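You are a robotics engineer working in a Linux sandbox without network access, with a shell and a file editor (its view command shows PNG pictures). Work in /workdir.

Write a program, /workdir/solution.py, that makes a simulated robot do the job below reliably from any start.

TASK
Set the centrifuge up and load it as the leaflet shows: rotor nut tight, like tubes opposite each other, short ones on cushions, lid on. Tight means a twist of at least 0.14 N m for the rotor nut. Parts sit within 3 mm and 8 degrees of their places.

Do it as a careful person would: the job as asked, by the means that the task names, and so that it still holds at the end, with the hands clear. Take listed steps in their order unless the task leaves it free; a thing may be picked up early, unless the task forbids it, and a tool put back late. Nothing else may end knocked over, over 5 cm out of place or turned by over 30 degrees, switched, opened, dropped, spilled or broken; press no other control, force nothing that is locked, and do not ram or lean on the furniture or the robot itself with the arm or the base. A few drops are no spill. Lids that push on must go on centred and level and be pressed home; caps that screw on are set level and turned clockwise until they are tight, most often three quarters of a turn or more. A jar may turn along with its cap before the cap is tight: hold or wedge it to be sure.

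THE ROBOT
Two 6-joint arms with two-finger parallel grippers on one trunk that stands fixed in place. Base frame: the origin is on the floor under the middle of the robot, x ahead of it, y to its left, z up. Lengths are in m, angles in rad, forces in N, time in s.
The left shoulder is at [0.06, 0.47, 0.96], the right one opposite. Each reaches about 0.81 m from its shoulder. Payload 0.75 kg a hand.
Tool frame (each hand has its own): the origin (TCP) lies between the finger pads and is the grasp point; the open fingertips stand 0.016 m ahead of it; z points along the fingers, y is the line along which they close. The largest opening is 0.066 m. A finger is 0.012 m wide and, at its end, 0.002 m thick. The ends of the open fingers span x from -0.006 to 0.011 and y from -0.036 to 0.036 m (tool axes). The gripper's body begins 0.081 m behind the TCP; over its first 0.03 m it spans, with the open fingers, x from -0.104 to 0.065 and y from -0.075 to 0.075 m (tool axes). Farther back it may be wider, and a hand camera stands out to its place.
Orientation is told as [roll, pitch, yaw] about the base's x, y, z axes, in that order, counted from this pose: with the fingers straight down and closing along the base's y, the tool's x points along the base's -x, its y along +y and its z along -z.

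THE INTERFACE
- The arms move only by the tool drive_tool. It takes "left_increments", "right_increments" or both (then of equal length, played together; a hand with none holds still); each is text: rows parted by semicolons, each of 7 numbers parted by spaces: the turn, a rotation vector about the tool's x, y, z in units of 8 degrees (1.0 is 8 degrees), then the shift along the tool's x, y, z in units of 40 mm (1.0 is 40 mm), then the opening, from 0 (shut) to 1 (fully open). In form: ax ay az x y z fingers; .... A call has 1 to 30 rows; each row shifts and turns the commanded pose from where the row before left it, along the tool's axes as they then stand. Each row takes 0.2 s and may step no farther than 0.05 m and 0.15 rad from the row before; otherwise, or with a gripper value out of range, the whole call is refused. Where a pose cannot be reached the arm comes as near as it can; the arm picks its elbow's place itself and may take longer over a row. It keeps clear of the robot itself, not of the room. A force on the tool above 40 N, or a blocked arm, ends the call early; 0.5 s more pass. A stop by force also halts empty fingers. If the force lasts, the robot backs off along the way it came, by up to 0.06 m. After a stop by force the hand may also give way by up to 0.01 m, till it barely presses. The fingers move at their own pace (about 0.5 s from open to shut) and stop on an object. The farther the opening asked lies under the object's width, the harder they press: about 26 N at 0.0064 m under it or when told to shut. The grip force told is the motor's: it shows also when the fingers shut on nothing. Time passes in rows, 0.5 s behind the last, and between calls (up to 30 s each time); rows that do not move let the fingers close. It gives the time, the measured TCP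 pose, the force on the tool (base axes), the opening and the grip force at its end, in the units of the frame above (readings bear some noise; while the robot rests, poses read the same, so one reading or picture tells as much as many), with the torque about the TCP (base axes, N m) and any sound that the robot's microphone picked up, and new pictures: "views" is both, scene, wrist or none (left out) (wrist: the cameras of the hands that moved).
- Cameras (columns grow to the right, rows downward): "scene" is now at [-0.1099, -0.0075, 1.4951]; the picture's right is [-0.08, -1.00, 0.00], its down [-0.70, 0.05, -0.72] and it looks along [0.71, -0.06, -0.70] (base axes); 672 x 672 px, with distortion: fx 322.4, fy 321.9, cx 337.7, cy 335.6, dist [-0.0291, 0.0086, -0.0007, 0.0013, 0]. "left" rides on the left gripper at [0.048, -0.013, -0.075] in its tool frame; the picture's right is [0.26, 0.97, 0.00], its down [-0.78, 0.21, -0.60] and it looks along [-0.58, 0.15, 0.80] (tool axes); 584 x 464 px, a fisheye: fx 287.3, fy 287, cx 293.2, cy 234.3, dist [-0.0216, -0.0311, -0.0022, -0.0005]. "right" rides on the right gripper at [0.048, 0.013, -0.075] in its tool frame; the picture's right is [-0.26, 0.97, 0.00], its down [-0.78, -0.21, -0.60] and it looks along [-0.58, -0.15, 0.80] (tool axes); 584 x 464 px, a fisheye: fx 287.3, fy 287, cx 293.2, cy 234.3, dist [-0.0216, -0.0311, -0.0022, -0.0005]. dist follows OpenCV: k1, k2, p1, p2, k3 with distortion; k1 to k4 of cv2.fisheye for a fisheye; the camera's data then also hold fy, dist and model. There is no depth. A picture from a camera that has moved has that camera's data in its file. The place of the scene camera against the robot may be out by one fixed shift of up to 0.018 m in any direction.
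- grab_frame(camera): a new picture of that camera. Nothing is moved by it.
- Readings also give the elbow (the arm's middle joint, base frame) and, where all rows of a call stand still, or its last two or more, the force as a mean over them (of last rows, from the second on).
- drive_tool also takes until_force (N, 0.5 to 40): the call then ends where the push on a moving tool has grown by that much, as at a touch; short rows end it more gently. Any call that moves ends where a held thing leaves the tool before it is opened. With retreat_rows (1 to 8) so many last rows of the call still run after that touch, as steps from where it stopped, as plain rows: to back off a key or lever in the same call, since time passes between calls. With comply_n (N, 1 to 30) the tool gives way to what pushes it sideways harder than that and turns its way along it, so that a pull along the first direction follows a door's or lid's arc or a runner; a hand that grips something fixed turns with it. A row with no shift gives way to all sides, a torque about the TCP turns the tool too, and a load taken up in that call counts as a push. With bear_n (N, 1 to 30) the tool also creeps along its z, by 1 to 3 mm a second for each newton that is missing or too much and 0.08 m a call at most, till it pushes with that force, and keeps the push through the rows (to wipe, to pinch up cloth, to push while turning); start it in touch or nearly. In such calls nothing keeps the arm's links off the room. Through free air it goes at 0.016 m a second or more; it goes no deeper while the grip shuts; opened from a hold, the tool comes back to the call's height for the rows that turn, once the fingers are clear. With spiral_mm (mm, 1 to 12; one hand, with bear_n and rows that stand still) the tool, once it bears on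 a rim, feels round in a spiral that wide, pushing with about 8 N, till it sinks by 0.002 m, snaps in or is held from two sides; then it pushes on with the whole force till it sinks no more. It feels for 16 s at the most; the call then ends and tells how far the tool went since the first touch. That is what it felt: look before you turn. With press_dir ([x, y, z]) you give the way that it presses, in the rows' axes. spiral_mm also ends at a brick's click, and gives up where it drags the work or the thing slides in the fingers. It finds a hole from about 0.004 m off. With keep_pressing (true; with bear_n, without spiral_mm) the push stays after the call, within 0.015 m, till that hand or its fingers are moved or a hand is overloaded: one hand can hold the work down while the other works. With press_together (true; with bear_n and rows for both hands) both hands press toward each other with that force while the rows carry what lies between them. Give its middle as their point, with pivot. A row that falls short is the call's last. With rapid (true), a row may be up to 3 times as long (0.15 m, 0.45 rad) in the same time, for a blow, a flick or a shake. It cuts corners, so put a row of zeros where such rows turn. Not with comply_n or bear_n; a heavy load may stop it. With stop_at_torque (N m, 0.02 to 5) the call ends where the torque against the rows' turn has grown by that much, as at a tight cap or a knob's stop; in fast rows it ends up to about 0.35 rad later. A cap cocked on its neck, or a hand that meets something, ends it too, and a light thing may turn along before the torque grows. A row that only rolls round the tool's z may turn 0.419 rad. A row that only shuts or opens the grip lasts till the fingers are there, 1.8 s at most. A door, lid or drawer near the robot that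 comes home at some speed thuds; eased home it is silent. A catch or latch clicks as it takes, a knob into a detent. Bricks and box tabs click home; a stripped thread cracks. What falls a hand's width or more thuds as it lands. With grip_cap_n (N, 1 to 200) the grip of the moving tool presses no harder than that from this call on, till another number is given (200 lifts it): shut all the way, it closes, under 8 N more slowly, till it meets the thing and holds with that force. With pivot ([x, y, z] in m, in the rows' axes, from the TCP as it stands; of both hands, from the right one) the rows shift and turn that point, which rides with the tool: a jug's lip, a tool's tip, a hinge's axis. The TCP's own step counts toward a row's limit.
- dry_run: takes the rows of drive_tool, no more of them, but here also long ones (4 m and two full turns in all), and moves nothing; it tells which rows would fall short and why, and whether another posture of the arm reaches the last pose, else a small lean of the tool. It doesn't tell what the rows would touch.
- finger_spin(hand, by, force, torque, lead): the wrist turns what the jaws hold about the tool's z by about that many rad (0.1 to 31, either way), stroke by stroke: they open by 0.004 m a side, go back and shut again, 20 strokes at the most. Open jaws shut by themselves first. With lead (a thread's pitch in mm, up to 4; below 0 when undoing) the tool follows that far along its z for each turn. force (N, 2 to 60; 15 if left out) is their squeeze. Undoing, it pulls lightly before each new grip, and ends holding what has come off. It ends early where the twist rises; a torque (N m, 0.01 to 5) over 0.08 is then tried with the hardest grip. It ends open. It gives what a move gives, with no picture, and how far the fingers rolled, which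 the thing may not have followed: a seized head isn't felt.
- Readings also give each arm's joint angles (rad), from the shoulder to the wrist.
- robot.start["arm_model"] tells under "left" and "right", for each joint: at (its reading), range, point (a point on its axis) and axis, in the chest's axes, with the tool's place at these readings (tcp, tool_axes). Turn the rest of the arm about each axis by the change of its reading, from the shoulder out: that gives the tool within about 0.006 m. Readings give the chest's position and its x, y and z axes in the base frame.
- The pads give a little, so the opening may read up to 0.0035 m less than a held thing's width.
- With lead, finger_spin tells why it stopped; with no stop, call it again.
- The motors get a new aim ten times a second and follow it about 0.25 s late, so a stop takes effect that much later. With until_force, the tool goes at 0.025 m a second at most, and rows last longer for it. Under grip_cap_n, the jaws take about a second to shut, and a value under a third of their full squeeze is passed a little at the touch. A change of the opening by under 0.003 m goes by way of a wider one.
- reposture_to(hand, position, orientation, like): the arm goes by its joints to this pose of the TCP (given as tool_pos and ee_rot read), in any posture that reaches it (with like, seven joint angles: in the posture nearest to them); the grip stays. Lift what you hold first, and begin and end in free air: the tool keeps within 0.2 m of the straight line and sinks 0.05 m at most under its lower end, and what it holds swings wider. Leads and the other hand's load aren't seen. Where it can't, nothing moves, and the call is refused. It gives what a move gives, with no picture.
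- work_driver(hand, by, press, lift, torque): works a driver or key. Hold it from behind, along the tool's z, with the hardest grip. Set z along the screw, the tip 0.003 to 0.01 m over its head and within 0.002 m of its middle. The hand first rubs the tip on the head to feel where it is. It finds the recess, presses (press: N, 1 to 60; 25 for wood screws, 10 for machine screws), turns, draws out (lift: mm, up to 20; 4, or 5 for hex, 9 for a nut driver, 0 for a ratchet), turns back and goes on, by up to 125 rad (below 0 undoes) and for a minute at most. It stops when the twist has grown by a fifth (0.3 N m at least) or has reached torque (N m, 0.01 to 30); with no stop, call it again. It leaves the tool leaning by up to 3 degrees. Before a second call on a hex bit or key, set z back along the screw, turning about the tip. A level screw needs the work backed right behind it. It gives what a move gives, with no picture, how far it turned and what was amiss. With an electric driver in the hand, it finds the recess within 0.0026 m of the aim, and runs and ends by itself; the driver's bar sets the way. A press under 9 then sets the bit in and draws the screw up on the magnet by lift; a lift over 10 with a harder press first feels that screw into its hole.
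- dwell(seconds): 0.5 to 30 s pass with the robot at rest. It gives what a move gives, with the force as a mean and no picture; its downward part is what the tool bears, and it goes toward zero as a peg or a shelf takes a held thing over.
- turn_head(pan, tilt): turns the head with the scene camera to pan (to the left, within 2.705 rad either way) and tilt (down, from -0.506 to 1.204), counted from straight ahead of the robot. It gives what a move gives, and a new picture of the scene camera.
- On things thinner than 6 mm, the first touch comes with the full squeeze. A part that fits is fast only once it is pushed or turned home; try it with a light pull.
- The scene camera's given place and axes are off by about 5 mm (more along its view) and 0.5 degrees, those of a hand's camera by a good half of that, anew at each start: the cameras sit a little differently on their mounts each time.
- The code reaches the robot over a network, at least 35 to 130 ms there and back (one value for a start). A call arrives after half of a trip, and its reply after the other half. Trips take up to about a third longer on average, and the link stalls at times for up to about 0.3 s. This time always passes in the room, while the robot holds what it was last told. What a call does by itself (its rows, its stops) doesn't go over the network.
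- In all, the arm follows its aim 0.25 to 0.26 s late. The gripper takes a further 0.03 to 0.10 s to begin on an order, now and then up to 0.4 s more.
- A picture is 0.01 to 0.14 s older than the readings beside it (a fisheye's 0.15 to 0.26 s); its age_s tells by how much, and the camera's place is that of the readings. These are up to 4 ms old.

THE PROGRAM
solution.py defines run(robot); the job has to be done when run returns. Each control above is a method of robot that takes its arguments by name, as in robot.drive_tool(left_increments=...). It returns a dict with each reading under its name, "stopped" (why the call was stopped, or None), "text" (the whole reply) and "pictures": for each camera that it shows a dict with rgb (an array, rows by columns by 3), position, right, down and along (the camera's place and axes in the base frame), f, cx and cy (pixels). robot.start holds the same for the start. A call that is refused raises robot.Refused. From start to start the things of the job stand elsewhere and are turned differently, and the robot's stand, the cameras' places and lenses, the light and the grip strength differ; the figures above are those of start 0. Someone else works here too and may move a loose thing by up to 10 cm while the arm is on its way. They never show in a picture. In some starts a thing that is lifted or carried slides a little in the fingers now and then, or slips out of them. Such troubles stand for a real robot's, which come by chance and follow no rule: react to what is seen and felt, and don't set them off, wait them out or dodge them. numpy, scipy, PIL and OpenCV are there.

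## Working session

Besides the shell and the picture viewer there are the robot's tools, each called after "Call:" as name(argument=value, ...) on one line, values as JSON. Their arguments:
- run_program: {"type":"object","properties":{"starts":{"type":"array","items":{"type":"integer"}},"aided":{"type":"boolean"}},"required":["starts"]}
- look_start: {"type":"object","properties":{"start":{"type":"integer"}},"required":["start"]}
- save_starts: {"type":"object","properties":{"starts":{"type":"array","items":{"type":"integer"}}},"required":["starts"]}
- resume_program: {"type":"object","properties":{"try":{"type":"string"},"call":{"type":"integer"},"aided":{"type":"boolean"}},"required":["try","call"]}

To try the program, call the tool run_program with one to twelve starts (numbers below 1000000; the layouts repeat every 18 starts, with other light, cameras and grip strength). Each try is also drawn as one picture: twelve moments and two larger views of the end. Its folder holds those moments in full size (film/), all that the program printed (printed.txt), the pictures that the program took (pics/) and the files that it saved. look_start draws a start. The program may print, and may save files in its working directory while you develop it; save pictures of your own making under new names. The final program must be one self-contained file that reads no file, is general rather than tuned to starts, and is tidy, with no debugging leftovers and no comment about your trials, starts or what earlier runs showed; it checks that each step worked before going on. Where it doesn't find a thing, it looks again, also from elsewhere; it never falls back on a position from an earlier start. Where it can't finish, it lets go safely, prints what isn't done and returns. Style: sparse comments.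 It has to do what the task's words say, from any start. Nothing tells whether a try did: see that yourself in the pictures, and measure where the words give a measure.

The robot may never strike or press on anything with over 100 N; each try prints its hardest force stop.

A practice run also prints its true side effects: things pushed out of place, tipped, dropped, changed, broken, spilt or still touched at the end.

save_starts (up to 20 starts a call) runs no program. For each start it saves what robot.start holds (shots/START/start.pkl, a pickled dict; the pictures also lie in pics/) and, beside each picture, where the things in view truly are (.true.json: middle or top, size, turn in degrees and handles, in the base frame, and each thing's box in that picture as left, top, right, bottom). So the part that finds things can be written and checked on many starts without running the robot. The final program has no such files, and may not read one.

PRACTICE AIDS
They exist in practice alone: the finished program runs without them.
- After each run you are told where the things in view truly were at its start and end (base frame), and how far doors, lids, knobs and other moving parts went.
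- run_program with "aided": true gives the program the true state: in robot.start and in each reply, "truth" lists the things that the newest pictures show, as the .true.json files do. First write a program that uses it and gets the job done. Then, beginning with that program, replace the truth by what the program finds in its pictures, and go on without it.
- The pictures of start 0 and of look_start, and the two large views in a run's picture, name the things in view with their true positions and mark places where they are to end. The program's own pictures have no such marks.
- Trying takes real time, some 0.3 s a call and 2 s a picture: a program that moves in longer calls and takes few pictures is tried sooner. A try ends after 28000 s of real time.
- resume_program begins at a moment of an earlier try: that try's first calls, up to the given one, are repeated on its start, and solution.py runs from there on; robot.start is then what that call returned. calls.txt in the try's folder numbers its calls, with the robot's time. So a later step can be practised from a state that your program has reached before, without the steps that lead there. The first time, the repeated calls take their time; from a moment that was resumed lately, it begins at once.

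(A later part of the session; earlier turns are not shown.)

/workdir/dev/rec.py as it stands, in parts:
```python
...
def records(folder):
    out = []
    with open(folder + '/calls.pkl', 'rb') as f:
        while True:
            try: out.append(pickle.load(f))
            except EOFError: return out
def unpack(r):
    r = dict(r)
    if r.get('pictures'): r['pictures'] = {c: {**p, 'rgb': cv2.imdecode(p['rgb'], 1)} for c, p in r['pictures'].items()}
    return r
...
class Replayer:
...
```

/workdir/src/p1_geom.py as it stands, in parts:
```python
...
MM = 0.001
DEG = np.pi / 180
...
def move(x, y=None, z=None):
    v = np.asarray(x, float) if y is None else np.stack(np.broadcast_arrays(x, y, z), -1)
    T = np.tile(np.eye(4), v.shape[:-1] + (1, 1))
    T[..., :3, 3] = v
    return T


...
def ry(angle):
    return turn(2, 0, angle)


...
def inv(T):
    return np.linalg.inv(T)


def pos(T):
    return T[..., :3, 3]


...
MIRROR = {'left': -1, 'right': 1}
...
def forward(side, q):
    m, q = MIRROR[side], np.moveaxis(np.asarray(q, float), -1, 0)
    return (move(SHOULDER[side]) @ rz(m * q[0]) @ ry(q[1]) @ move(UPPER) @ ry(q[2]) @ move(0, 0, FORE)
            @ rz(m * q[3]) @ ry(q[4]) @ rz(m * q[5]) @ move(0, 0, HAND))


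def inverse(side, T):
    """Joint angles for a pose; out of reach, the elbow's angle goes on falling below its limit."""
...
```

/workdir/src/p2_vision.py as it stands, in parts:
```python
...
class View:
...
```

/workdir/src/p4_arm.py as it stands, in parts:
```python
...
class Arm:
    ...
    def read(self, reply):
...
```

```bash
cd /workdir; cat src/p7_see.py src/p8_job.py; cat dev/dbg.py dev/rec.py
```

```text
# ---------------------------------------------------------------- moving about and looking

def neutral(view, machine):
    """The camera's colour cast, from the grey bowl."""
    colour = np.median(view.at(view.rgb, view.project(carry(machine, hoop(0.06, BOWL_FLOOR, 60, ANY)[:, :3]))), 0)
    return colour / colour.mean()


class Station:
    def __init__(self, robot):
        self.robot, self.bench = robot, Bench()
        self.planner, self.arms = Planner(self.bench), [Arm(robot, side) for side in SHOULDER]
        self.scene_white, self.scene_fix = 1.0, np.eye(4)

    def other(self, arm):
        return self.arms[1 - self.arms.index(arm)]

    def home(self, arm):
        return arm.joints(move(SHOULDER[arm.side] + [0.22, 0, 0.09]) @ aim(0, 0))

    def travel(self, arm, goal, opening=None):
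        path, other = self.planner.way(arm, np.clip(goal, LOW, HIGH)), self.other(arm)
        if self.planner.apart(arm, path[::2], other, other.q).min() < 0.04:
            other.follow(self.planner.way(other, self.home(other)))
        if opening is not None:
            arm.grip = opening / STROKE
        if arm.follow(path, 0.7 if arm.held else 1.1):
            raise Trouble('the %s arm was stopped on its way' % arm.side)

    def park(self, arm):
        if abs(arm.q - self.home(arm)).max() > 0.1:
            self.travel(arm, self.home(arm))

    def overview(self):
        view = View(self.robot.grab_frame(camera='scene')['pictures']['scene'], self.scene_white)
        view.T = self.scene_fix @ view.T
        return view.without([hull for arm in self.arms for hull in arm.hulls()])

    def wake(self):
        for arm in self.arms:
            arm.follow([self.home(arm)], 1.1)
            arm.find_mount()

    def find_machine(self):
        for pan, tilt in ((0, 0.85), (0.3, 0.8), (-0.3, 0.8)):
            picture = self.robot.turn_head(pan=pan, tilt=tilt)['pictures']['scene']
            view = View(picture)
            shifts = grid(0, 0, 0, steps(0.2, 5 * MM), steps(0.4, 5 * MM), 0)
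            T = search([view], lambda eye: hoop(RECESS, DECK, 60, DARK), move(0.45, 0, TABLE), shifts)
            T = search([view], label_outline, T, grid(0, 0, steps(np.pi, 0.03), 0, 0, 0))
            T, matched = fit([view], machine_outline, T, spread([0, 0, 5], [20, 20, 0]), spans=(4, 3, 2, 2))
            if matched > 0.6:
                self.bench.machine.T, self.scene_white = T, neutral(view, T)
                return View(picture, self.scene_white)
        raise Trouble('the centrifuge was not found')

    def find_furniture(self, view):
        bench, y = self.bench, self.bench.machine.T[1, 3]
        shifts = steps(0.08, 8 * MM), steps(0.13, 8 * MM), 0
        bench.leaflet = search([view], leaflet_outline, move(0.77, y, TABLE), grid(0, 0, steps(0.28, 0.04), *shifts))
        turns = np.concatenate([steps(0.2, 0.04), steps(0.2, 0.04) + np.pi])
        bench.trays = [search([view], tray_outline, move(0.45, y + side, TABLE), grid(0, 0, turns, *shifts))
                       for side in (0.33, -0.33)]

    def calibrate(self):
        """Fits the arms' errors and the centrifuge's place to all sightings of it."""
        machine = self.bench.machine

        def residuals(x):
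            M, found = move(x[0], x[1], TABLE) @ rz(x[2]), [(x[:2] - pos(machine.T)[:2]) / 0.02]
            for arm, errors in zip(self.arms, x[3:].reshape(2, -1)):
                found.append(errors / ERROR_SPREAD)
                if arm.sightings:
                    q, camera = map(np.array, zip(*arm.sightings))
                    miss = untwist(inv(M @ camera) @ true_pose(arm.side, q, errors) @ arm.mount)
                    found.append((miss / spread(0.25, 1)).ravel())
            return np.concatenate(found)

        x = np.concatenate([pos(machine.T)[:2], [heading(machine.T)], *(arm.errors for arm in self.arms)])
        x = least_squares(residuals, x, loss='soft_l1', f_scale=2, x_scale=0.01, max_nfev=12).x
        machine.T = move(x[0], x[1], TABLE) @ rz(x[2])
        for arm, errors in zip(self.arms, x[3:].reshape(2, -1)):
            arm.errors = errors

    def get_bearings(self, arm):
        """Looks at the centrifuge from postures far apart, to learn what the arm's readings miss."""
        views, visited, machine = [], [], self.bench.machine
        for _ in range(10):
            q, steep = self.planner.viewpoints(arm, pos(machine.T) + 0.08 * UP, 0.24 if arm.sightings else 0.31)
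            novelty = cdist(q * [3, 3, 2, 1, 1.5, 0.6], np.array(visited) * [3, 3, 2, 1, 1.5, 0.6]).min(1) if visited else -strain(q)
            visited.append(q[np.argmax(novelty - 0.4 * strain(q) - 0.05 * abs(q - arm.q).sum(1) + np.minimum(steep, 0.75) * 4)])
            self.travel(arm, visited[-1])
            view, reach = arm.look(), 0.17 if len(arm.sightings) < 2 else 0.05
            turns = steps(reach, 0.014)
            T = search([view], machine_outline, machine.T, grid(turns, turns, steps(0.7 * reach, 0.03), 0, 0, steps(reach / 8, 0.02)), view.T)
            T, matched = fit([view], machine_outline, T, spread(4, 20), view.T, (12, 8, 6, 4, 3, 2, 2), machine.T)
            note('bearing', arm.side, round(matched, 2), len(view.outline(machine_outline, T)), six(inv(view.T) @ T @ inv(machine.T) @ view.T))  #D
            if matched > 0.85 and len(view.outline(machine_outline, T)) > 120:
                if not arm.sightings:
                    arm.white = neutral(view, T)
                else:
                    views.append((view, inv(T) @ view.T))
                arm.sightings.append((arm.q, inv(T) @ view.T))
                self.calibrate()
            if len(arm.sightings) >= 6:
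                return views
        raise Trouble('the %s hand camera could not make out the centrifuge' % arm.side)

    def look_at(self, arm, target, distance, shun=()):
        q, steep = self.planner.viewpoints(arm, target, distance)
        if not len(q):
            return []
        cost = 4 * (1 - steep) + 0.3 * strain(q) + 0.1 * abs(q - arm.q).sum(1)
        for view in shun:
            cost += 2 * np.exp(-(norm(pos(arm.pose(q) @ arm.mount) - pos(view.T)) / 0.1) ** 2)
        self.travel(arm, q[cost.argmin()], STROKE)
        return [arm.look()]

    def sweep(self, arm, places, distance, shun=()):
        y = self.bench.machine.T[1, 3]
        return [view for x, side in places
                for view in self.look_at(arm, np.array([x, y - MIRROR[arm.side] * side, TABLE]), distance, shun)]

    def survey(self):
        self.wake()
        scene = self.find_machine()
        self.find_furniture(scene)
        told, views, sightings = self.bench.machine.T, [], []
        for arm in self.arms:
            sightings += self.get_bearings(arm)
            self.park(arm) if arm is self.arms[0] else None
        self.scene_fix = self.bench.machine.T @ inv(told)
        scene.T, self.bench.leaflet = self.scene_fix @ scene.T, self.scene_fix @ self.bench.leaflet
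        for view, camera in sightings:
            view.T = self.bench.machine.T @ camera
        for arm in self.arms[::-1]:
            views += self.sweep(arm, ((0.64, 0.08), (0.65, 0.28), (0.62, 0.48), (0.38, 0.48), (0.38, 0.27)), 0.32)
            self.park(arm)
        for i, tray in enumerate(self.scene_fix @ np.array(self.bench.trays)):
            near = [view for view in views if norm(pos(view.T) - pos(tray)) < 0.42]
            self.bench.trays[i] = fit(near, tray_outline, tray, spread([0, 0, 3], [10, 10, 0]), spans=(10, 7, 5, 3))[0]
        for kind in KINDS:
            self.bench.find([scene, *views, *(view for view, _ in sightings)], kind, 0.6)
        note('machine', six(self.bench.machine.T), [(e.errors[18:] / MM).round(1) for e in self.arms])  #D
        for p in self.bench.parts: note('part', p.kind.name, np.round(p.score, 2), six(p.T))  #D

    def notice(self, view, wanted=None):
        """Brings the loose parts up to date with a picture."""
        bench = self.bench
        for part in [p for p in bench.parts if not p.seated and p is not view.arm.held]:
            uv = view.project(part.middle())
            if norm(part.middle() - pos(view.T)) > 0.3 or not bench.in_sight(view, part.middle(), part):
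                continue
            if likeness(view, part.kind, part.T)[0] > 0.2 and part is not wanted and part.kind.radius < 0.05:
                bench.refine([view], part, 3 * MM)
            elif not view.at(view.blind, view.project(carry(part.T, part.kind.patch))).any():
                if view.at(view.mask(part.kind.hue), 0.7 * view.project(carry(part.T, part.kind.patch)) + 0.3 * uv).mean() < 0.1:
                    note('gone', part.kind.name, six(part.T))  #D
                    bench.parts.remove(part)
        for kind in KINDS:
            for p in bench.find([view], kind, 0.5):  #D
                note('new', kind.name, six(p.T), p.score)  #D

    def anchor(self, view):
        """Corrects a hand's pose by where its camera sees the centrifuge."""
        arm, M = view.arm, self.bench.machine.T
        clutter = [h for p in self.bench.parts if p.kind is not ROTOR and p.seated or p in (a.held for a in self.arms) for h in p.hulls()]
        clear = view.without(clutter + self.other(arm).hulls())
        T, matched = fit([clear], self.bench.landmark, M, spread(0.7, 3), view.T, (9, 6, 4, 3, 2, 2))
        note('  anchor', arm.side, round(matched, 2), len(clear.outline(self.bench.landmark, T)), six(inv(view.T) @ T @ inv(M) @ view.T))  #D
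        show('anchor', clear, self.bench.landmark, T)  #D
        if matched > 0.6:
            arm.fix, view.T = M @ inv(T) @ arm.fix, M @ inv(T) @ view.T
        return matched > 0.6

    def watch(self, arm, busy):
        """Brings an idle arm to where its camera sees into the bowl, clear of the other's postures."""
        other, target = self.other(arm), pos(self.bench.machine.T) + DECK * UP
        q, steep = self.planner.viewpoints(arm, target, 0.27)
        cost = 6 * abs(steep - 0.7) + 0.3 * strain(q) + 0.15 * abs(q - arm.q).sum(1) + 8 * norm(pos(arm.pose(q)) - SHOULDER[arm.side])
        for goal in q[np.argsort(cost)[:40]]:
            if self.planner.apart(arm, goal, other, busy)[0] > 0.05:
                if abs(goal - arm.q).max() > 0.05:
                    arm.fix = np.eye(4)
                    self.travel(arm, goal, STROKE)
                return True
        self.park(arm)
        return False


# ---------------------------------------------------------------- the job

def gripped(kind, hold):
    """A part's pose in the hand once the pads have squared it between them."""
    point, direction = carry(hold, [0, 0, kind.grip_height]) * [1, 0, 1], unit(axis(hold) * [1, 0, 1])
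    T = twist([*np.cross(axis(hold), direction), 0, 0, 0]) @ hold
    return move(point - carry(T, [0, 0, kind.grip_height])) @ T


class Job(Station):
    def choose(self, seat):
        options = [(*self.planner.grip(arm, part, seat), arm, part) for part in self.bench.all(seat.kind) for arm in self.arms]
        note('options', [(round(o[0], 1), o[2].side[0]) for o in options])  #D
        return min(options, key=lambda option: option[0])

    def pick(self, arm, part, seat, T):
        bench, kind = self.bench, part.kind
        arm.fix = np.eye(4)
        self.travel(arm, arm.joints(standoff(T)), 2 * kind.grip_radius + GAPE)
        far = arm.look()
        self.notice(far, part)
        if part not in bench.parts:
            raise Trouble('the %s has been moved' % kind.name)
        matched = bench.refine([far], part, 8 * MM)
        show('far', far, kind.outline, part.T)  #D
        cost, T = self.planner.grip(arm, part, seat)
        note('pick', kind.name, arm.side, round(cost, 1), 'far %.2f' % matched, six(part.T), 'grip', six(inv(T) @ part.T), arm.q.round(2))  #D
        grip = inv(part.T) @ T
        if norm(untwist(inv(T) @ arm.pose())[:3]) > 0.2:
            self.travel(arm, arm.joints(standoff(T)))
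        arm.glide(move(0, 0, 0.028) @ T)
        near, before = arm.look(), part.T
        matched = bench.refine([far, near], part, 0)
        part.T = fit([near], kind.outline, part.T, spread(0.5, [3, 3, 0.5]), move(part.middle()), (3, 2, 2))[0]
        show('near', near, kind.outline, part.T)  #D
        note('  near %.2f' % matched, ((pos(part.T) - pos(before)) / MM).round(1), six(part.T))  #D
        T = move(carry(part.T, [0, 0, kind.grip_height]) - carry(before, [0, 0, kind.grip_height])) @ T
        arm.nudge(PAD, carry(T, PAD) + 0.012 * UP)
        arm.nudge(PAD, carry(T, PAD))
        arm.settle(PAD, carry(T, PAD), np.zeros(3), 1.0 * MM)
        arm.jaws(0)
        note('  shut %.1f' % (arm.opening / MM), six(inv(arm.pose()) @ part.T))  #D
        if abs(arm.opening - 2 * kind.grip_radius + MM) > 3 * MM:
            raise Trouble('the fingers missed the %s' % kind.name)
        arm.held, arm.hold = part, gripped(kind, inv(arm.pose()) @ part.T)
        rise = max(0.02, CARRY_HEIGHT - np.vstack(part.hulls())[:, 2].min())
        arm.glide(move(0, 0, rise) @ arm.pose())

    def measure(self, arm, seat, watched):
        """Finds the held part against its seat, from this hand's camera and the other's."""
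        part, views = arm.held, [arm.look()]
        self.anchor(views[0])
        if watched:
            views.append(self.other(arm).look())
            self.anchor(views[1])
            views[1] = views[1].without(arm.hulls())
        part.T = arm.pose() @ arm.hold
        about = arm.pose() @ move(PAD)
        T, matched = fit(views, part.kind.outline, part.T, spread([1.5, 4, 1.5], [2, 1, 2]), about, (8, 6, 4, 3, 2, 2))
        for v in views: show('held', v, part.kind.outline, T)  #D
        note('  held %.2f' % matched, six(inv(about) @ T @ inv(part.T) @ about), 'to seat', six(inv(seat.pose()) @ T))  #D
        part.T, arm.hold = T, inv(arm.pose()) @ T
        return matched

    def place(self, arm, seat):
        part, kind = arm.held, seat.kind
        holds = rz(TURNS[::4] if kind is ROTOR else TURNS) @ inv(arm.hold)
        cost = self.planner.place_costs(arm, seat, holds, part) + 0.05 * abs(arm.joints(seat.pose() @ holds) - arm.q).sum(-1)
        spin = holds[cost.argmin()] @ arm.hold

        def tool(height):
            return seat.pose(height) @ spin @ inv(arm.hold)

        ready = tool(seat.entry + 0.012)
        above = move(0, 0, max(0.01, CARRY_HEIGHT - carry(ready @ arm.hold, np.vstack(kind.hulls))[:, 2].min())) @ ready
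        note('place', round(cost.min(), 1), arm.joints(ready).round(2))  #D
        self.travel(arm, arm.joints(above))
        watched = self.watch(self.other(arm), arm.joints(np.array([above, ready, tool(seat.release)])))
        arm.glide(ready)
        self.measure(arm, seat, watched)
        arm.glide(tool(seat.entry + 0.005))
        tip, down = pos(arm.hold), -axis(seat.pose())
        arm.settle(tip, pos(seat.pose(seat.entry + 0.003)), down, 0.45 * MM)
        self.measure(arm, seat, watched)  #D
        arm.nudge(tip, pos(seat.pose(max(seat.release, seat.entry - 0.007))))
        note('  in', six(inv(seat.pose()) @ part.T), arm.force)  #D
        if seat.release < seat.entry - 0.008:
            arm.glide(tool(seat.release), speed=0.25)
        note('  down', six(inv(seat.pose()) @ part.T), arm.force)  #D
        self.measure(arm, seat, watched)
        if kind is NUT: raise Done()  #D
        arm.held = None
        arm.jaws(2 * kind.grip_radius + SLIP)
        part.T, part.seated = seat.pose() @ spin, True
        T = move(-0.02 * down) @ arm.pose()
        arm.glide(T, move(0, 0, max(0.02, CARRY_HEIGHT + 0.03 - T[2, 3])) @ T)
        views = [a.look() for a in self.arms if a is arm or watched]
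        part.seated = kind is not ROTOR
        for view in views:
            self.anchor(view)
        views[1:] = [view.without(arm.hulls()) for view in views[1:]]
        T, matched = fit(views, kind.outline, part.T, spread(3, 3), move(part.middle()))
        for v in views: show('after', v, kind.outline, T)  #D
        note('  after %.2f' % matched, six(inv(seat.pose()) @ T))  #D
        part.seated = True
        return part

    def bring(self, seat):
        cost, T, arm, part = self.choose(seat)
        self.pick(arm, part, seat, T)
        return self.place(arm, seat)

    def work(self):
        machine = self.bench.machine
        if not self.bench.parts:
            self.survey()
            snapshot(self)  #D
        if not self.bench.all(RING, True):
            self.bring(Seat(RING, machine, move(0, 0, BASE_TOP), STUD_TOP - BASE_TOP, 0.003))
            snapshot(self)  #D
        if not self.bench.all(ROTOR, True):
            self.bring(Seat(ROTOR, machine, move(0, 0, BASE_TOP + 0.01) @ rz(30 * DEG), STUD_TOP - BASE_TOP - 0.01, 0.003))
            snapshot(self)  #D


def run(robot):
    robot = Recorder(robot)  #D
    job = restore(robot) or Job(robot)  #D
    try:
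        job.work()
    finally:  #D
        finish(robot)  #D
import pickle, json, glob, os, sys, time
np.set_printoptions(linewidth=200, suppress=True, precision=2)
def draw(view, Es=(), c=None, h=None, sc=2, gain=1.0, blind=False, text='', flip=True):
    im=np.clip(255*(view.rgb[...,::-1]/255.)**(1/gain),0,255).astype(np.uint8)
    if blind: im[view.blind>0]=im[view.blind>0]//2+np.array([0,40,0],np.uint8)
    if c is None: x0=y0=0; W,H=view.size
    else: x0,y0,W,H=c[0]-h,c[1]-h,2*h,2*h
    M=np.array([[sc,0,-x0*sc+(sc-1)/2],[0,sc,-y0*sc+(sc-1)/2]],float)
    im=cv2.warpAffine(im,M,(int(W*sc),int(H*sc)),flags=cv2.INTER_CUBIC)
    for i,E in enumerate(Es):
        for q in view.project(np.atleast_2d(E)[:,:3]):
            if np.all(abs(q)<3000): cv2.circle(im,tuple((M@[q[0],q[1],1]*16).astype(int)),14,[(0,255,0),(0,255,255),(255,255,0),(255,0,255)][i%4],-1,cv2.LINE_AA,4)
    if flip and view.fisheye: im=im[::-1,::-1].copy()
    if text: cv2.putText(im,text,(4,16),0,0.5,(0,255,255),1)
    return im
def tile(ims,cols,out='/workdir/v/a.png'):
    ims=list(ims); H=max(i.shape[0] for i in ims); W=max(i.shape[1] for i in ims)
    ims=[cv2.copyMakeBorder(i,0,H-i.shape[0],0,W-i.shape[1],0) for i in ims]
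    while len(ims)%cols: ims.append(np.zeros_like(ims[0]))
    cv2.imwrite(out,np.vstack([np.hstack(ims[i:i+cols]) for i in range(0,len(ims),cols)]))
def six(T): v=untwist(T); return np.r_[v[:3]/DEG,v[3:]/MM].round(1)
def truth(s): return json.load(open(f'/workdir/shots/{s}/pics/000_scene.true.json'))['things']
def true_machine(s):
    c=[t for t in truth(s) if t['name']=='centrifuge'][0]
    return move(*c['centre'][:2],TABLE)@rz(np.radians(c['yaw']+90))@move(0.025,0,0)
NAMES={'damper ring':'RING','rotor':'ROTOR','tube sleeve':'SLEEVE','tube cushion':'CUSHION','short green-capped tube':'GREEN_TUBE','purple-capped tube':'PURPLE_TUBE','yellow-capped tube':'YELLOW_TUBE'}
def true_parts(things):
    out=[]
    for t in things:
        k=globals().get(NAMES.get(t['name'],'LID' if 'lid' in t['name'] else 'NUT' if 'nut' in t['name'] else '-'))
        if k: out.append((k,move(*t['centre'][:2],t['foot_top_z'][0])@rz(np.radians(t['yaw'])),t))
    return out
def all_true(lists):
    out=[]
    for things in lists:
        for k,T,t in true_parts(things or []):
            if not any(k is k2 and norm(pos(T)-pos(T2))<0.004 for k2,T2,_ in out): out.append((k,T,t))
    return out

class Recorder:
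    """Passes calls on to the robot and keeps the replies."""
    def __init__(s, robot):
        s.robot, s.Refused, s.start, s.n, s.t0 = robot, robot.Refused, robot.start, 0, time.time()
        s.f = open('calls.pkl', 'wb'); s.keep('start', {}, robot.start); s.truth = robot.start.get('truth'); s.pics = 0; s.busy = 0
    def keep(s, name, kw, r):
        r = {k: v for k, v in r.items() if k not in SHOULDER and k != 'scene'}
        if r.get('pictures'): r['pictures'] = {c: {**p, 'rgb': cv2.imencode('.png', p['rgb'])[1]} for c, p in r['pictures'].items()}
        pickle.dump((name, kw, r), s.f); s.f.flush()
    def __getattr__(s, name):
        def call(**kw):
            t = time.time(); r = getattr(s.robot, name)(**kw); s.busy += time.time() - t; s.n += 1; s.keep(name, kw, r)
            if r.get('pictures'): s.truth = r.get('truth'); s.pics += 1
            return r
        return call
def records(folder):
    out = []
    with open(folder + '/calls.pkl', 'rb') as f:
        while True:
            try: out.append(pickle.load(f))
            except EOFError: return out
def unpack(r):
    r = dict(r)
    if r.get('pictures'): r['pictures'] = {c: {**p, 'rgb': cv2.imdecode(p['rgb'], 1)} for c, p in r['pictures'].items()}
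    return r
class Done(BaseException): pass
class Replayer:
    def __init__(s, folder, n=0):
        s.log = records(folder); s.n = n; s.start = unpack(s.log[n][2]); s.Refused = KeyError; s.truth = s.start.get('truth'); s.t0 = time.time(); s.pics = 0; s.busy = 0
    def __getattr__(s, name):
        def call(**kw):
            s.n += 1
            if s.n >= len(s.log) or s.log[s.n][0] != name: raise Done((s.n, name))
            r = unpack(s.log[s.n][2])
            if r.get('pictures'): s.truth = r.get('truth')
            return r
        return call
LOG={'t0':time.time(),'robot':None,'shows':[],'f':None,'n':0}
def note(*a):
    r=LOG['robot']
    if LOG['f'] is None: LOG['f']=open('log.txt','w') if r is not None and not isinstance(r,Replayer) else sys.stdout
    print('%3d'%(r.n if r else 0),*a,file=LOG['f'],flush=True)
def show(tag,view,shape,T):
    r=LOG['robot']; E=view.outline(shape,T)
    if not len(E): return
    uv=view.project(E[:,:3]); c=(uv.min(0)+uv.max(0))/2; h=int(max(45,np.ptp(uv,axis=0).max()/2+15))
    os.makedirs('show',exist_ok=True); LOG['n']+=1
    cv2.imwrite('show/%03d_%03d_%s.jpg'%(r.n,LOG['n'],tag),draw(view,[E],c=c.astype(int),h=h,sc=190/h,text='%d %s'%(r.n,tag),gain=1.3))
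class _P(pickle.Pickler):
    def persistent_id(s,o):
        if isinstance(o,Kind): return o.name
        if isinstance(o,(Recorder,Replayer)): return 'robot'
        if isinstance(o,type) and o.__name__ in ('Job','Arm','Bench','Planner','Part','Seat'): return 'class '+o.__name__
def snapshot(job):
    r=LOG['robot']; os.makedirs('snap',exist_ok=True)
    with open('snap/%03d.pkl'%r.n,'wb') as f: _P(f).dump(job)
    note('snapshot',round(time.time()-LOG['t0']))
def thaw(path,robot):
    class U(pickle.Unpickler):
        def persistent_load(s,i): return robot if i=='robot' else globals()[i[6:]] if i.startswith('class ') else [k for k in KINDS if k.name==i][0]
    return U(open(path,'rb')).load()
def restore(robot):
    LOG['robot']=robot
    if robot.start['clock']<1: return None
    path=open('/workdir/dev/resume.txt').read().strip(); robot.n=int(os.path.basename(path)[:3])
    job=thaw(path,robot)
    for a in job.arms:
        if a.side+'_tool_pos' in robot.start: a.read(robot.start)
    return job
def finish(robot):
    note('end: %d calls %d pics, %.0f s, %.0f s waiting'%(robot.n,robot.pics,time.time()-LOG['t0'],robot.busy))
```

View /workdir/start0/pics/000_scene.png

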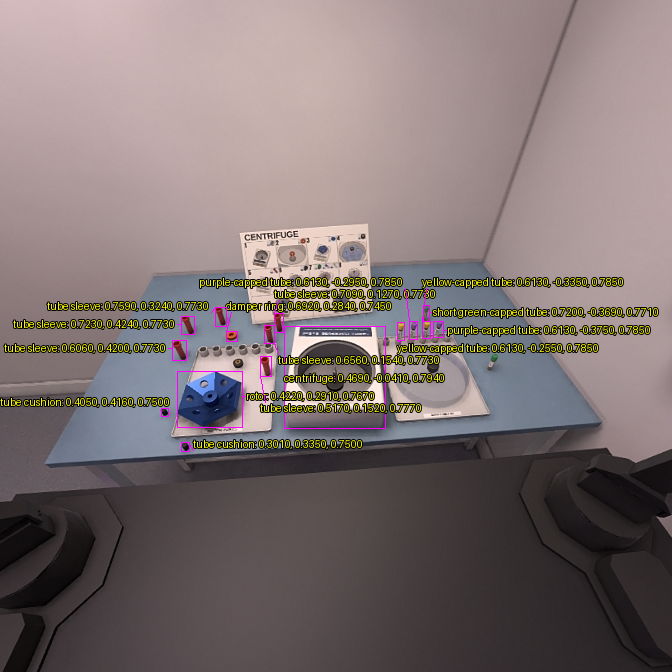

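```bash
cd /workdir; cat dev/jl.py; cat dev/ld.py; ls runs; sed -n '/snapshot/,$p' runs/010_start7/log.txt | cut -c1-200
```

```text
exec(open('/workdir/dev/ld.py').read())
def jlog(folder,side):
    R=records(folder); out=[]
    def q_of(r):
        T=move(r[side+'_tool_pos']); T[:3,:3]=Rotation.from_euler('xyz',r[side+'_ee_rot']).as_matrix(); return inverse(side,T@ry(np.pi))
    C=forward(side,q_of(R[0][2]))
    for i,(n,kw,r) in enumerate(R):
        if n=='drive_tool' and side+'_increments' in kw:
            rows=[np.array(x.split(),float) for x in kw[side+'_increments'].split(';')]
            for x in rows: C=C@twist(x[:6]*np.repeat([8*DEG,0.04],3))
            if r['stopped']: C=forward(side,q_of(r))
            out.append((i,len(rows),inverse(side,C),q_of(r),r))
        elif n=='grab_frame' and kw['camera']==side and out: pass
    return out
if __name__=='__main__':
    L=jlog(glob.glob('/workdir/runs/'+sys.argv[1]+'*')[0],sys.argv[2]); a,b=int(sys.argv[3]),int(sys.argv[4])
    for p,c in zip(L,L[1:]):
        if a<=c[0]<=b: print('%3d r%2d'%c[:2],'do',((c[2]-p[2])/DEG).round(2),'dq',((c[3]-p[3])/DEG).round(2),'lag',((c[2]-c[3])/DEG).round(2))
import glob
for f in sorted(glob.glob('/workdir/src/p*.py'))+['/workdir/dev/dbg.py','/workdir/dev/rec.py']: exec(compile(open(f).read(),f,'exec'))
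002_start1
003_start1
004_start1
005_start2
005_start3
005_start7
006_start1
007_start1
008_start10
009_start27
009_start33
009_start34
009_start35
010_start2
010_start7
 58 snapshot 186
 58 options [(np.float64(0.8), 'l'), (np.float64(inf), 'r')]
 60 pick damper ring left 0.7 far 1.00 [ -0.2  -0.8   0.6 254.5 350.7 741.8] grip [ 22.8 173.5   1.    3.2   0.   17.5] [ 0.51 -0.18  2.34  0.03  1.02  0.2 ]
 62   near 0.94 [ 0.2  0.6 -1.1] [  0.4  -0.7   1.  254.6 351.3 740.7]
 64    settle [ 0.8 -0.4 -1. ]
 65    settle [ 0.7 -0.3 -0.9]
 66    settle [ 0.6 -0.3 -0.9]
 67   shut 34.9 [ 22.  168.5   2.5   2.    2.   18.1]
 68 place 0.6 [0.83 0.88 0.81 0.12 1.31 2.32]
 72   anchor left 0.94 235 [-0.  -0.   0.   0.1 -0.6  0.1]
 73   anchor right 0.98 280 [ 0.  -0.1 -0.   0.6  0.1  0.1]
 73   held 0.87 [ 2.5  2.2  0.4 -0.5  0.4 -1. ] to seat [ -4.   -0.4 105.3   2.2   1.5  82.5]
 74    settle [-0.3 -1.8 -1.3]
 75    settle [ 0.4  0.5 -0.8]
 76    settle [-0.3  0.7  0.7]
 77    settle [-0.2  0.5  1.3]
 78    settle [ 0.  -0.6  2.4]
 79    settle [ 0.5 -0.8  3.4]
 80    settle [ 0.8 -0.9  3.1]
 82   anchor left 0.93 211 [-0.1 -0.1  0.1  0.4 -0.3 -0.4]
 83   anchor right 0.96 268 [-0.   0.  -0.  -0.4 -0.3 -0.2]
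 83   held 0.86 [ 0.9  1.4  0.1 -0.1  0.2 -0.1] to seat [ -0.9   0.4 105.5  -2.    0.4  67. ]
 84   in [ -1.6   0.3 105.5   1.3   0.3  67.1] [-0.9  1.   0.2]
 85   down [ -3.    0.9 104.6   2.8  -6.6  41.1] [-17.7  20.8  25.6]
 86   anchor left 0.94 171 [-0.1  0.   0.2 -1.  -0.8  0.6]
 87   anchor right 0.94 241 [ 0.1  0.2  0.1 -0.9  0.8  0.5]
 87   held 0.77 [  0.3 -20.2  -0.1  -2.3  -0.2  -2.9] to seat [ 10.8 -17.8 103.1   1.7  -1.5  45.4]
 91   anchor left 0.87 292 [ 0.5  0.2 -0.4  0.4  2.2 -0.4]
 91   anchor right 0.94 269 [-0.  -0.2 -0.1  0.9 -0.5 -0.4]
 91   after 0.21 [ -1.3  -4.6 104.9  -1.1   3.3   2.8]
 91 snapshot 259
 91 options [(np.float64(0.5), 'l'), (np.float64(inf), 'r')]
 93 pick rotor left 0.3 far 0.90 [ -0.   -0.2 -29.8 436.8 336.1 744.7] grip [  65.3 -157.7   -5.7    9.6   -0.    45. ] [ 0.46  0.25  1.77 -0.18  1.13  1.83]
 96   near 0.84 [-0.   0.4  0.2] [  0.1   0.1 -29.5 436.8 336.5 744.9]
 98    settle [-0.2 -0.   0.5]
 99   shut 38.8 [  65.7 -160.2   -6.     8.7   -0.4   44.5]
100 place 0.3 [ 0.88  0.91  0.64 -0.01  1.44  0.03]
105   anchor left 0.0 0 [-0. -0.  0.  0.  0. -0.]
106   anchor right 0.99 155 [ 0.2 -0.2 -0.   1.2  0.5 -0.1]
106   held 0.84 [ 1.2 -0.3 -0.3 -0.3  0.5 -0. ] to seat [  -0.9    0.4 -119.4    1.    -0.1   63.6]
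107    settle [-1.7 -0.7 -4.3]
108    settle [-1.9  2.5 -6.9]
109    settle [-0.2  0.6 -3.7]
110    settle [-0.4  1.  -3.4]
111    settle [ 0.6 -0.4  2.4]
112    settle [ 0.9 -1.3  1.7]
113    settle [ 0.1 -1.1  3. ]
115   anchor left 0.0 0 [-0.  0. -0. -0.  0. -0.]
116   anchor right 0.99 139 [ 0.  -0.  -0.1 -0.   0.  -0.3]
116   held 0.83 [-0.  0. -0. -0. -0. -0.] to seat [   1.     0.4 -120.4   -0.8    0.3   55.3]
117   in [   1.     0.1 -120.3    0.1   -1.    55.1] [-5.3  6.1 -4.4]
118   down [  -0.8   -3.1 -119.8    2.    -8.7   34.6] [-3.6  5.4 23.1]
119   anchor left 0.53 11 [ 0.   0.   0.1 -0.3 -0.6  0.1]
120   anchor right 0.93 121 [ 0.   0.   0.1 -0.7 -0.3  0. ]
120   held 0.26 [-0.6  3.  -2.1  2.  -0.  -1.4] to seat [   0.4    0.3 -117.6    0.5   -4.9   35.9]
124   anchor left 0.28 216 [-0.1  0.1  0.1 -0.6 -0.5 -0.1]
124   anchor right 0.63 216 [-0.   0.1 -0.   0.2  0.6 -0.1]
124   after 0.15 [   2.7    4.  -118.8   -1.1    4.4    2.4]
124 snapshot 329
124 end: 124 calls 45 pics, 329 s, 270 s waiting
```

```bash
cd /workdir; python3 dev/jl.py 010_start7 left 58 124 | cut -c1-220; python3 dev/jl.py 010_start7 right 58 124 | cut -c1-220
```

```text
 58 r10 do [-27.78 -46.52  33.66 -13.7   -9.87 -31.1 ] dq [-28.19 -45.21  33.33 -13.41  -9.88 -31.72] lag [ 0.71 -0.71 -0.05 -1.06 -0.09  0.7 ]
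 59 r 8 do [ 29.57  17.16  17.07   2.43 -29.07  13.35] dq [ 29.78  15.71  16.74   2.04 -29.33  13.39] lag [ 0.49  0.75  0.28 -0.68  0.17  0.66]
 61 r 9 do [  1.02  18.92   8.53   0.23 -26.51   0.89] dq [  1.67  18.51   8.54   0.8  -26.2    0.79] lag [-0.15  1.16  0.27 -1.24 -0.14  0.76]
 63 r 4 do [-1.23  5.76 -2.52  0.    0.   -0.  ] dq [-0.78  6.14 -1.93  0.16 -0.26  0.19] lag [-0.6   0.77 -0.32 -1.4   0.12  0.57]
 64 r 3 do [-0.37  3.17 -1.57 -0.    0.    0.  ] dq [-0.35  2.96 -1.56 -0.23  0.34 -0.1 ] lag [-0.62  0.98 -0.34 -1.17 -0.22  0.67]
 65 r 2 do [-0.    0.34 -0.24  0.   -0.   -0.  ] dq [-0.01  0.08 -0.11  0.04  0.14 -0.05] lag [-0.6   1.24 -0.47 -1.21 -0.36  0.72]
 66 r 2 do [-0.    0.28 -0.18 -0.    0.    0.  ] dq [ 0.    0.01 -0.02 -0.03  0.01 -0.08] lag [-0.6   1.51 -0.63 -1.18 -0.37  0.8 ]
 67 r 2 do [0. 0. 0. 0. 0. 0.] dq [ 0.24  0.14 -0.19  0.6   0.1  -0.38] lag [-0.84  1.38 -0.44 -1.77 -0.47  1.18]
 68 r10 do [  0.   -26.2   -6.89  -0.97  31.9    1.48] dq [ -0.55 -24.09  -6.83  -2.    31.12   2.4 ] lag [-0.29 -0.74 -0.51 -0.74  0.31  0.27]
 69 r25 do [ 18.37  57.57 -88.01   5.65  14.68 119.46] dq [ 17.97  56.49 -88.42   5.13  15.08 119.66] lag [ 0.11  0.35 -0.1  -0.23 -0.1   0.06]
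 71 r 2 do [ 0.17  0.08  3.45  0.38 -3.65 -0.78] dq [ 0.21  0.22  2.34  0.22 -3.13 -0.45] lag [ 0.07  0.21  1.01 -0.07 -0.63 -0.27]
 74 r 3 do [-0.33  4.74 -7.86  0.26  6.56  0.82] dq [-0.01  5.1  -7.81  0.21  6.76  0.89] lag [-0.25 -0.14  0.96 -0.01 -0.82 -0.33]
 75 r 2 do [ 0.46  0.36 -0.59 -0.   -0.    0.  ] dq [ 0.18  0.37 -0.62  0.05  0.13 -0.09] lag [ 0.03 -0.15  0.99 -0.06 -0.96 -0.24]
 76 r 2 do [-0.34  0.08 -0.    0.    0.    0.  ] dq [-0.09  0.3  -0.29  0.17 -0.   -0.12] lag [-0.22 -0.38  1.27 -0.23 -0.95 -0.12]
 77 r 2 do [-0.03 -1.59  0.57  0.   -0.    0.  ] dq [ 0.04 -0.02  0.14 -0.12 -0.09  0.04] lag [-0.29 -1.94  1.7  -0.11 -0.87 -0.16]
 78 r 2 do [-0.   -0.24  0.21  0.   -0.   -0.  ] dq [-0.05  0.13 -0.06  0.    0.26 -0.05] lag [-0.23 -2.32  1.96 -0.11 -1.13 -0.11]
 79 r 2 do [ 0.32 -0.19  0.   -0.   -0.   -0.  ] dq [ 0.04 -0.14  0.46 -0.05 -0.29  0.12] lag [ 0.05 -2.36  1.51 -0.06 -0.83 -0.23]
 80 r 2 do [-0.   -0.27 -0.33  0.   -0.   -0.  ] dq [ 0.04 -0.01 -0.07 -0.09  0.15  0.07] lag [ 0.   -2.62  1.24  0.03 -0.98 -0.3 ]
 81 r 2 do [-0.    0.09 -0.22  0.   -0.   -0.  ] dq [ 0.   -0.05 -0.01  0.33 -0.02 -0.04] lag [ 0.   -2.48  1.03 -0.3  -0.97 -0.25]
 84 r 3 do [-0.35  2.46 -0.49 -0.    0.    0.  ] dq [-0.12 -0.09  0.1  -0.22 -0.56 -0.22] lag [-0.23  0.07  0.44 -0.08 -0.41 -0.04]
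 85 r10 do [ 0.39  4.71  3.04  0.05 -6.56 -1.43] dq [ 0.2   1.52  2.16  0.55 -4.89 -1.28] lag [-0.04  3.27  1.31 -0.58 -2.08 -0.19]
 88 r 2 do [0. 0. 0. 0. 0. 0.] dq [ 0.03 -0.18 -0.29  0.18  0.58  0.16] lag [-0.07  3.45  1.6  -0.76 -2.65 -0.35]
 89 r 8 do [  0.    -2.66 -13.39   0.07  14.35   1.95] dq [  0.07   0.93 -12.67  -0.52  12.26   1.78] lag [-0.14 -0.14  0.87 -0.17 -0.56 -0.19]
 92 r12 do [-21.51 -44.58  74.11 -18.21 -24.91 -29.59] dq [-21.56 -43.49  74.7  -17.28 -25.35 -29.88] lag [-0.09 -1.22  0.28 -1.09 -0.13  0.1 ]
 94 r11 do [ -2.29  -7.27  10.1    3.04 -12.55 -62.93] dq [ -2.18  -7.16   9.99   2.75 -12.48 -62.97] lag [-0.2  -1.33  0.39 -0.8  -0.2   0.14]
 95 r 8 do [ -1.76  13.82   2.54  -2.34 -14.99   1.58] dq [ -1.64  11.68   2.78  -1.61 -15.22   0.71] lag [-0.32  0.82  0.15 -1.52  0.04  1.01]
 97 r 3 do [-0.46  3.53 -1.17  0.    0.   -0.  ] dq [-0.37  3.67 -0.36 -0.3  -0.05  0.61] lag [-0.41  0.68 -0.66 -1.22  0.08  0.4 ]
 98 r 2 do [-0.    2.08 -1.41 -0.    0.   -0.  ] dq [-0.03  2.2  -1.63  0.1   0.02 -0.35] lag [-0.38  0.56 -0.43 -1.32  0.06  0.75]
 99 r 2 do [0. 0. 0. 0. 0. 0.] dq [-0.    0.05 -0.08  0.    0.02 -0.01] lag [-0.38  0.51 -0.36 -1.33  0.04  0.76]
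100 r 8 do [ -0.   -13.56  -5.27   2.86  17.2   -3.93] dq [ -0.44 -11.04  -4.95   2.67  16.98  -4.02] lag [ 0.07 -2.01 -0.67 -1.14  0.26  0.85]
102 r17 do [ 28.83  40.23 -72.68   6.35  30.5  -37.54] dq [ 28.71  38.51 -73.43   5.5   30.96 -36.39] lag [ 0.19 -0.3   0.08 -0.29 -0.21 -0.3 ]
104 r 2 do [ 0.   -1.86  3.01  0.25 -2.38 -0.28] dq [ 0.06  0.31  2.78  0.05 -2.41 -0.12] lag [ 0.13 -2.46  0.3  -0.09 -0.18 -0.45]
107 r 2 do [ 0.46 -0.16  0.74 -1.56 -0.65  0.14] dq [ 0.48  0.08 -0.11 -1.21  0.01 -0.27] lag [ 0.11 -2.7   1.15 -0.44 -0.84 -0.04]
108 r 2 do [ 0.18  2.22 -0.58  0.    0.   -0.  ] dq [ 0.21 -0.02 -0.42 -0.07 -0.19 -0.06] lag [ 0.08 -0.46  0.98 -0.37 -0.64  0.02]
109 r 2 do [ 0.   -0.13  0.72 -0.    0.   -0.  ] dq [ 0.   -0.08  0.73  0.02 -0.08  0.01] lag [ 0.08 -0.51  0.98 -0.38 -0.57  0.01]
110 r 2 do [-0.    0.33 -0.19  0.   -0.   -0.  ] dq [ 0.01  0.19 -0.31 -0.    0.12  0.  ] lag [ 0.07 -0.37  1.09 -0.38 -0.69  0.01]
111 r 2 do [-0.2   0.24  0.24  0.    0.    0.  ] dq [ 0.01  0.42  0.25 -0.04 -0.04  0.01] lag [-0.14 -0.55  1.08 -0.34 -0.65 -0.01]
112 r 2 do [ 0.   -1.9  -0.24  0.   -0.    0.  ] dq [-0.03  0.05 -0.23  0.01  0.41 -0.05] lag [-0.11 -2.5   1.08 -0.36 -1.06  0.04]
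113 r 2 do [-0.    1.77 -0.43  0.    0.   -0.  ] dq [-0.01  0.06  0.14 -0.12 -0.32  0.02] lag [-0.1  -0.78  0.51 -0.24 -0.74  0.02]
114 r 2 do [ 0.26 -1.94  0.05 -0.   -0.    0.  ] dq [ 0.09 -0.09  0.38 -0.02 -0.4   0.11] lag [ 0.07 -2.63  0.17 -0.22 -0.34 -0.09]
117 r 3 do [-0.25  2.66 -0.59  0.    0.   -0.  ] dq [-0.01  0.18 -0.32 -0.01 -0.15 -0.01] lag [-0.17 -0.15 -0.1  -0.21 -0.2  -0.08]
118 r10 do [-0.3   0.75  8.82  0.9  -9.82  0.69] dq [-0.25 -1.27  6.61  0.49 -8.28  0.47] lag [-0.22  1.87  2.1   0.2  -1.74  0.14]
121 r 2 do [0. 0. 0. 0. 0. 0.] dq [ 0.01 -0.03  0.03  0.02 -0.01 -0.1 ] lag [-0.24  1.89  2.07  0.18 -1.73  0.24]
122 r 7 do [ 0.   -1.67 -8.06 -0.    8.41 -0.56] dq [-0.12  0.34 -5.86  0.48  6.54 -0.2 ] lag [-0.12 -0.11 -0.12 -0.29  0.14 -0.12]
 70 r14 do [ 34.8   38.82  -2.2   82.68 -45.93   0.  ] dq [ 35.47  37.5   -2.14  81.54 -44.82   0.73] lag [ 0.26  1.01 -0.92 -0.04 -0.47  0.24]
101 r15 do [-34.77 -38.53   2.73 -82.69  46.1   -0.15] dq [-35.57 -36.94   1.76 -81.71  45.02  -1.24] lag [ 1.06 -0.59  0.05 -1.02  0.6   1.33]
103 r16 do [ 47.69  37.13 -14.97   3.41 -47.65 -43.33] dq [ 48.56  35.48 -13.86   2.34 -47.02 -41.74] lag [ 0.19  1.06 -1.07  0.04 -0.03 -0.26]
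```

```bash
cd /workdir; cat > dev/j2.py <<'E'
exec(open('/workdir/dev/ld.py').read())
np.set_printoptions(precision=3)
R=records('/workdir/runs/010_start7'); side='left'
def q_of(r):
    T=move(r[side+'_tool_pos']); T[:3,:3]=Rotation.from_euler('xyz',r[side+'_ee_rot']).as_matrix(); return inverse(side,T@ry(np.pi))
a=Arm(Replayer('/workdir/runs/010_start7'),side)
print(R[75][2]['text'])
print({k:v for k,v in R[75][2].items() if k not in('text','pictures','truth')})
for i in range(69,88):
    n,kw,r=R[i]
    s='%d %s'%(i,n[:5])
    if side+'_tool_pos' in r:
        j=np.array(r[side+'_joint angles'])[[0,1,3,4,5,6]]
        s+=' pose '+str(q_of(r)/DEG)+' joints '+str(j/DEG)+' dpos '+str((pos(forward(side,j*[MIRROR[side]*0+1]*6 if 0 else j))-r[side+'_tool_pos'])/MM)
    if r.get('pictures') and side in r['pictures']:
        v=View(unpack(r)['pictures'][side]); s+=' cam '+str(inverse(side,v.T@inv(a.told_mount))/DEG)
    print(s)
E
python3 dev/j2.py
```

```text
clock: 200.6
left_tool_pos: [0.4424, 0.0123, 0.8656]
left_ee_rot: [0.03, 0.136, 1.522]
left_ft_force: [-4.8, 5.8, 0.3]
left_wrist_torque: [0.01, 0.02, 0.04]
left_opening: 0.0349
left_gripper_force: 28.3
left_joint angles: [0.836, 0.972, 0.0, 0.654, 0.119, 1.44, 2.344]
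left_elbow: [0.2477, 0.2566, 1.0812]
right_tool_pos: [0.3586, -0.094, 0.9596]
right_ee_rot: [0.983, 0.348, -0.253]
right_ft_force: [-1.2, -2.0, -0.3]
right_wrist_torque: [0.02, 0.03, 0.11]
right_opening: 0.0661
right_gripper_force: 0.0
right_joint angles: [0.611, 0.197, 0.0, 2.011, 1.403, 0.766, 0.03]
right_elbow: [0.1561, -0.4025, 1.2432]
left joints allow a turn about the tool's z of: [5.411, -0.698]
chest position: [-0.0001, -0.0001, 0.9599]
chest axes: [[1.0, 0.0, 0.0], [0.0, 1.0, 0.0], [0.0, 0.0, 1.0]]
head pan, tilt: [0.0, 0.85]
{'stopped': None, 'clock': 200.6, 'left_tool_pos': [0.4424, 0.0123, 0.8656], 'left_ee_rot': [0.03, 0.136, 1.522], 'left_ft_force': [-4.8, 5.8, 0.3], 'left_wrist_torque': [0.01, 0.02, 0.04], 'left_opening': 0.0349, 'left_gripper_force': 28.3, 'left_joint angles': [0.836, 0.972, 0.0, 0.654, 0.119, 1.44, 2.344], 'left_elbow': [0.2477, 0.2566, 1.0812], 'right_tool_pos': [0.3586, -0.094, 0.9596], 'right_ee_rot': [0.983, 0.348, -0.253], 'right_ft_force': [-1.2, -2.0, -0.3], 'right_wrist_torque': [0.02, 0.03, 0.11], 'right_opening': 0.0661, 'right_gripper_force': 0.0, 'right_joint angles': [0.611, 0.197, 0.0, 2.011, 1.403, 0.766, 0.03], 'right_elbow': [0.1561, -0.4025, 1.2432], "left joints allow a turn about the tool's z of": [5.411, -0.698], 'chest position': [-0.0001, -0.0001, 0.9599], 'chest axes': [[1.0, 0.0, 0.0], [0.0, 1.0, 0.0], [0.0, 0.0, 1.0]], 'head pan, tilt': [0.0, 0.85]}
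69 drive pose [ 47.507  50.058  43.457   6.293  78.851 133.998] joints [ 47.498  50.077  43.373   6.303  78.782 133.9  ] dpos [ 0.408 -0.356  0.325]
70 drive pose [ 47.534  50.207  43.15    6.385  78.939 133.914] joints [ 47.498  50.191  43.201   6.303  78.896 133.9  ] dpos [ 0.477  0.456 -0.139]
71 drive pose [ 47.713  50.273  45.798   6.514  75.722 133.548] joints [ 47.727  50.42   45.607   6.589  75.802 133.499] dpos [-0.121 -0.469 -0.457]
72 grab_ cam [ 47.721  50.247  45.779   6.472  75.886 133.537]
73 grab_
74 drive pose [ 47.702  55.369  37.988   6.725  82.485 134.435] joints [ 47.727  55.176  38.274   6.818  82.277 134.301] dpos [-0.452 -0.354  0.535]
75 drive pose [ 47.878  55.741  37.373   6.771  82.619 134.345] joints [ 47.899  55.691  37.471   6.818  82.506 134.301] dpos [-0.213 -0.325  0.021]
76 drive pose [ 47.785  56.043  37.087   6.942  82.616 134.225] joints [ 47.785  55.978  37.128   6.875  82.621 134.187] dpos [0.13  0.198 0.421]
77 drive pose [ 47.82   56.022  37.23    6.818  82.53  134.265] joints [ 47.785  55.978  37.185   6.875  82.621 134.187] dpos [0.086 0.157 0.707]
78 drive pose [ 47.769  56.155  37.168   6.819  82.79  134.213] joints [ 47.785  55.978  37.414   6.875  82.621 134.187] dpos [-0.292 -0.206  0.551]
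79 drive pose [ 47.808  56.014  37.627   6.772  82.495 134.337] joints [ 47.785  55.978  37.586   6.704  82.506 134.301] dpos [0.479 0.182 0.569]
80 drive pose [ 47.851  56.004  37.56    6.685  82.647 134.403] joints [ 47.785  55.978  37.586   6.704  82.506 134.301] dpos [0.779 0.082 0.169]
81 drive pose [ 47.851  55.956  37.548   7.012  82.629 134.358] joints [ 47.785  55.921  37.586   7.105  82.506 134.301] dpos [ 0.533 -0.022  0.23 ]
82 grab_ cam [ 47.879  55.758  37.869   6.983  82.519 134.338]
83 grab_
84 drive pose [ 47.728  55.868  37.652   6.791  82.072 134.143] joints [ 47.727  55.921  37.586   6.818  82.105 134.072] dpos [-0.034 -0.09  -0.189]
85 drive pose [ 47.931  57.384  39.814   7.343  77.182 132.867] joints [ 47.899  57.296  39.992   7.391  77.006 132.926] dpos [0.199 0.065 0.016]
86 grab_ cam [ 47.955  57.153  40.223   7.29   77.034 132.884]
87 grab_
```

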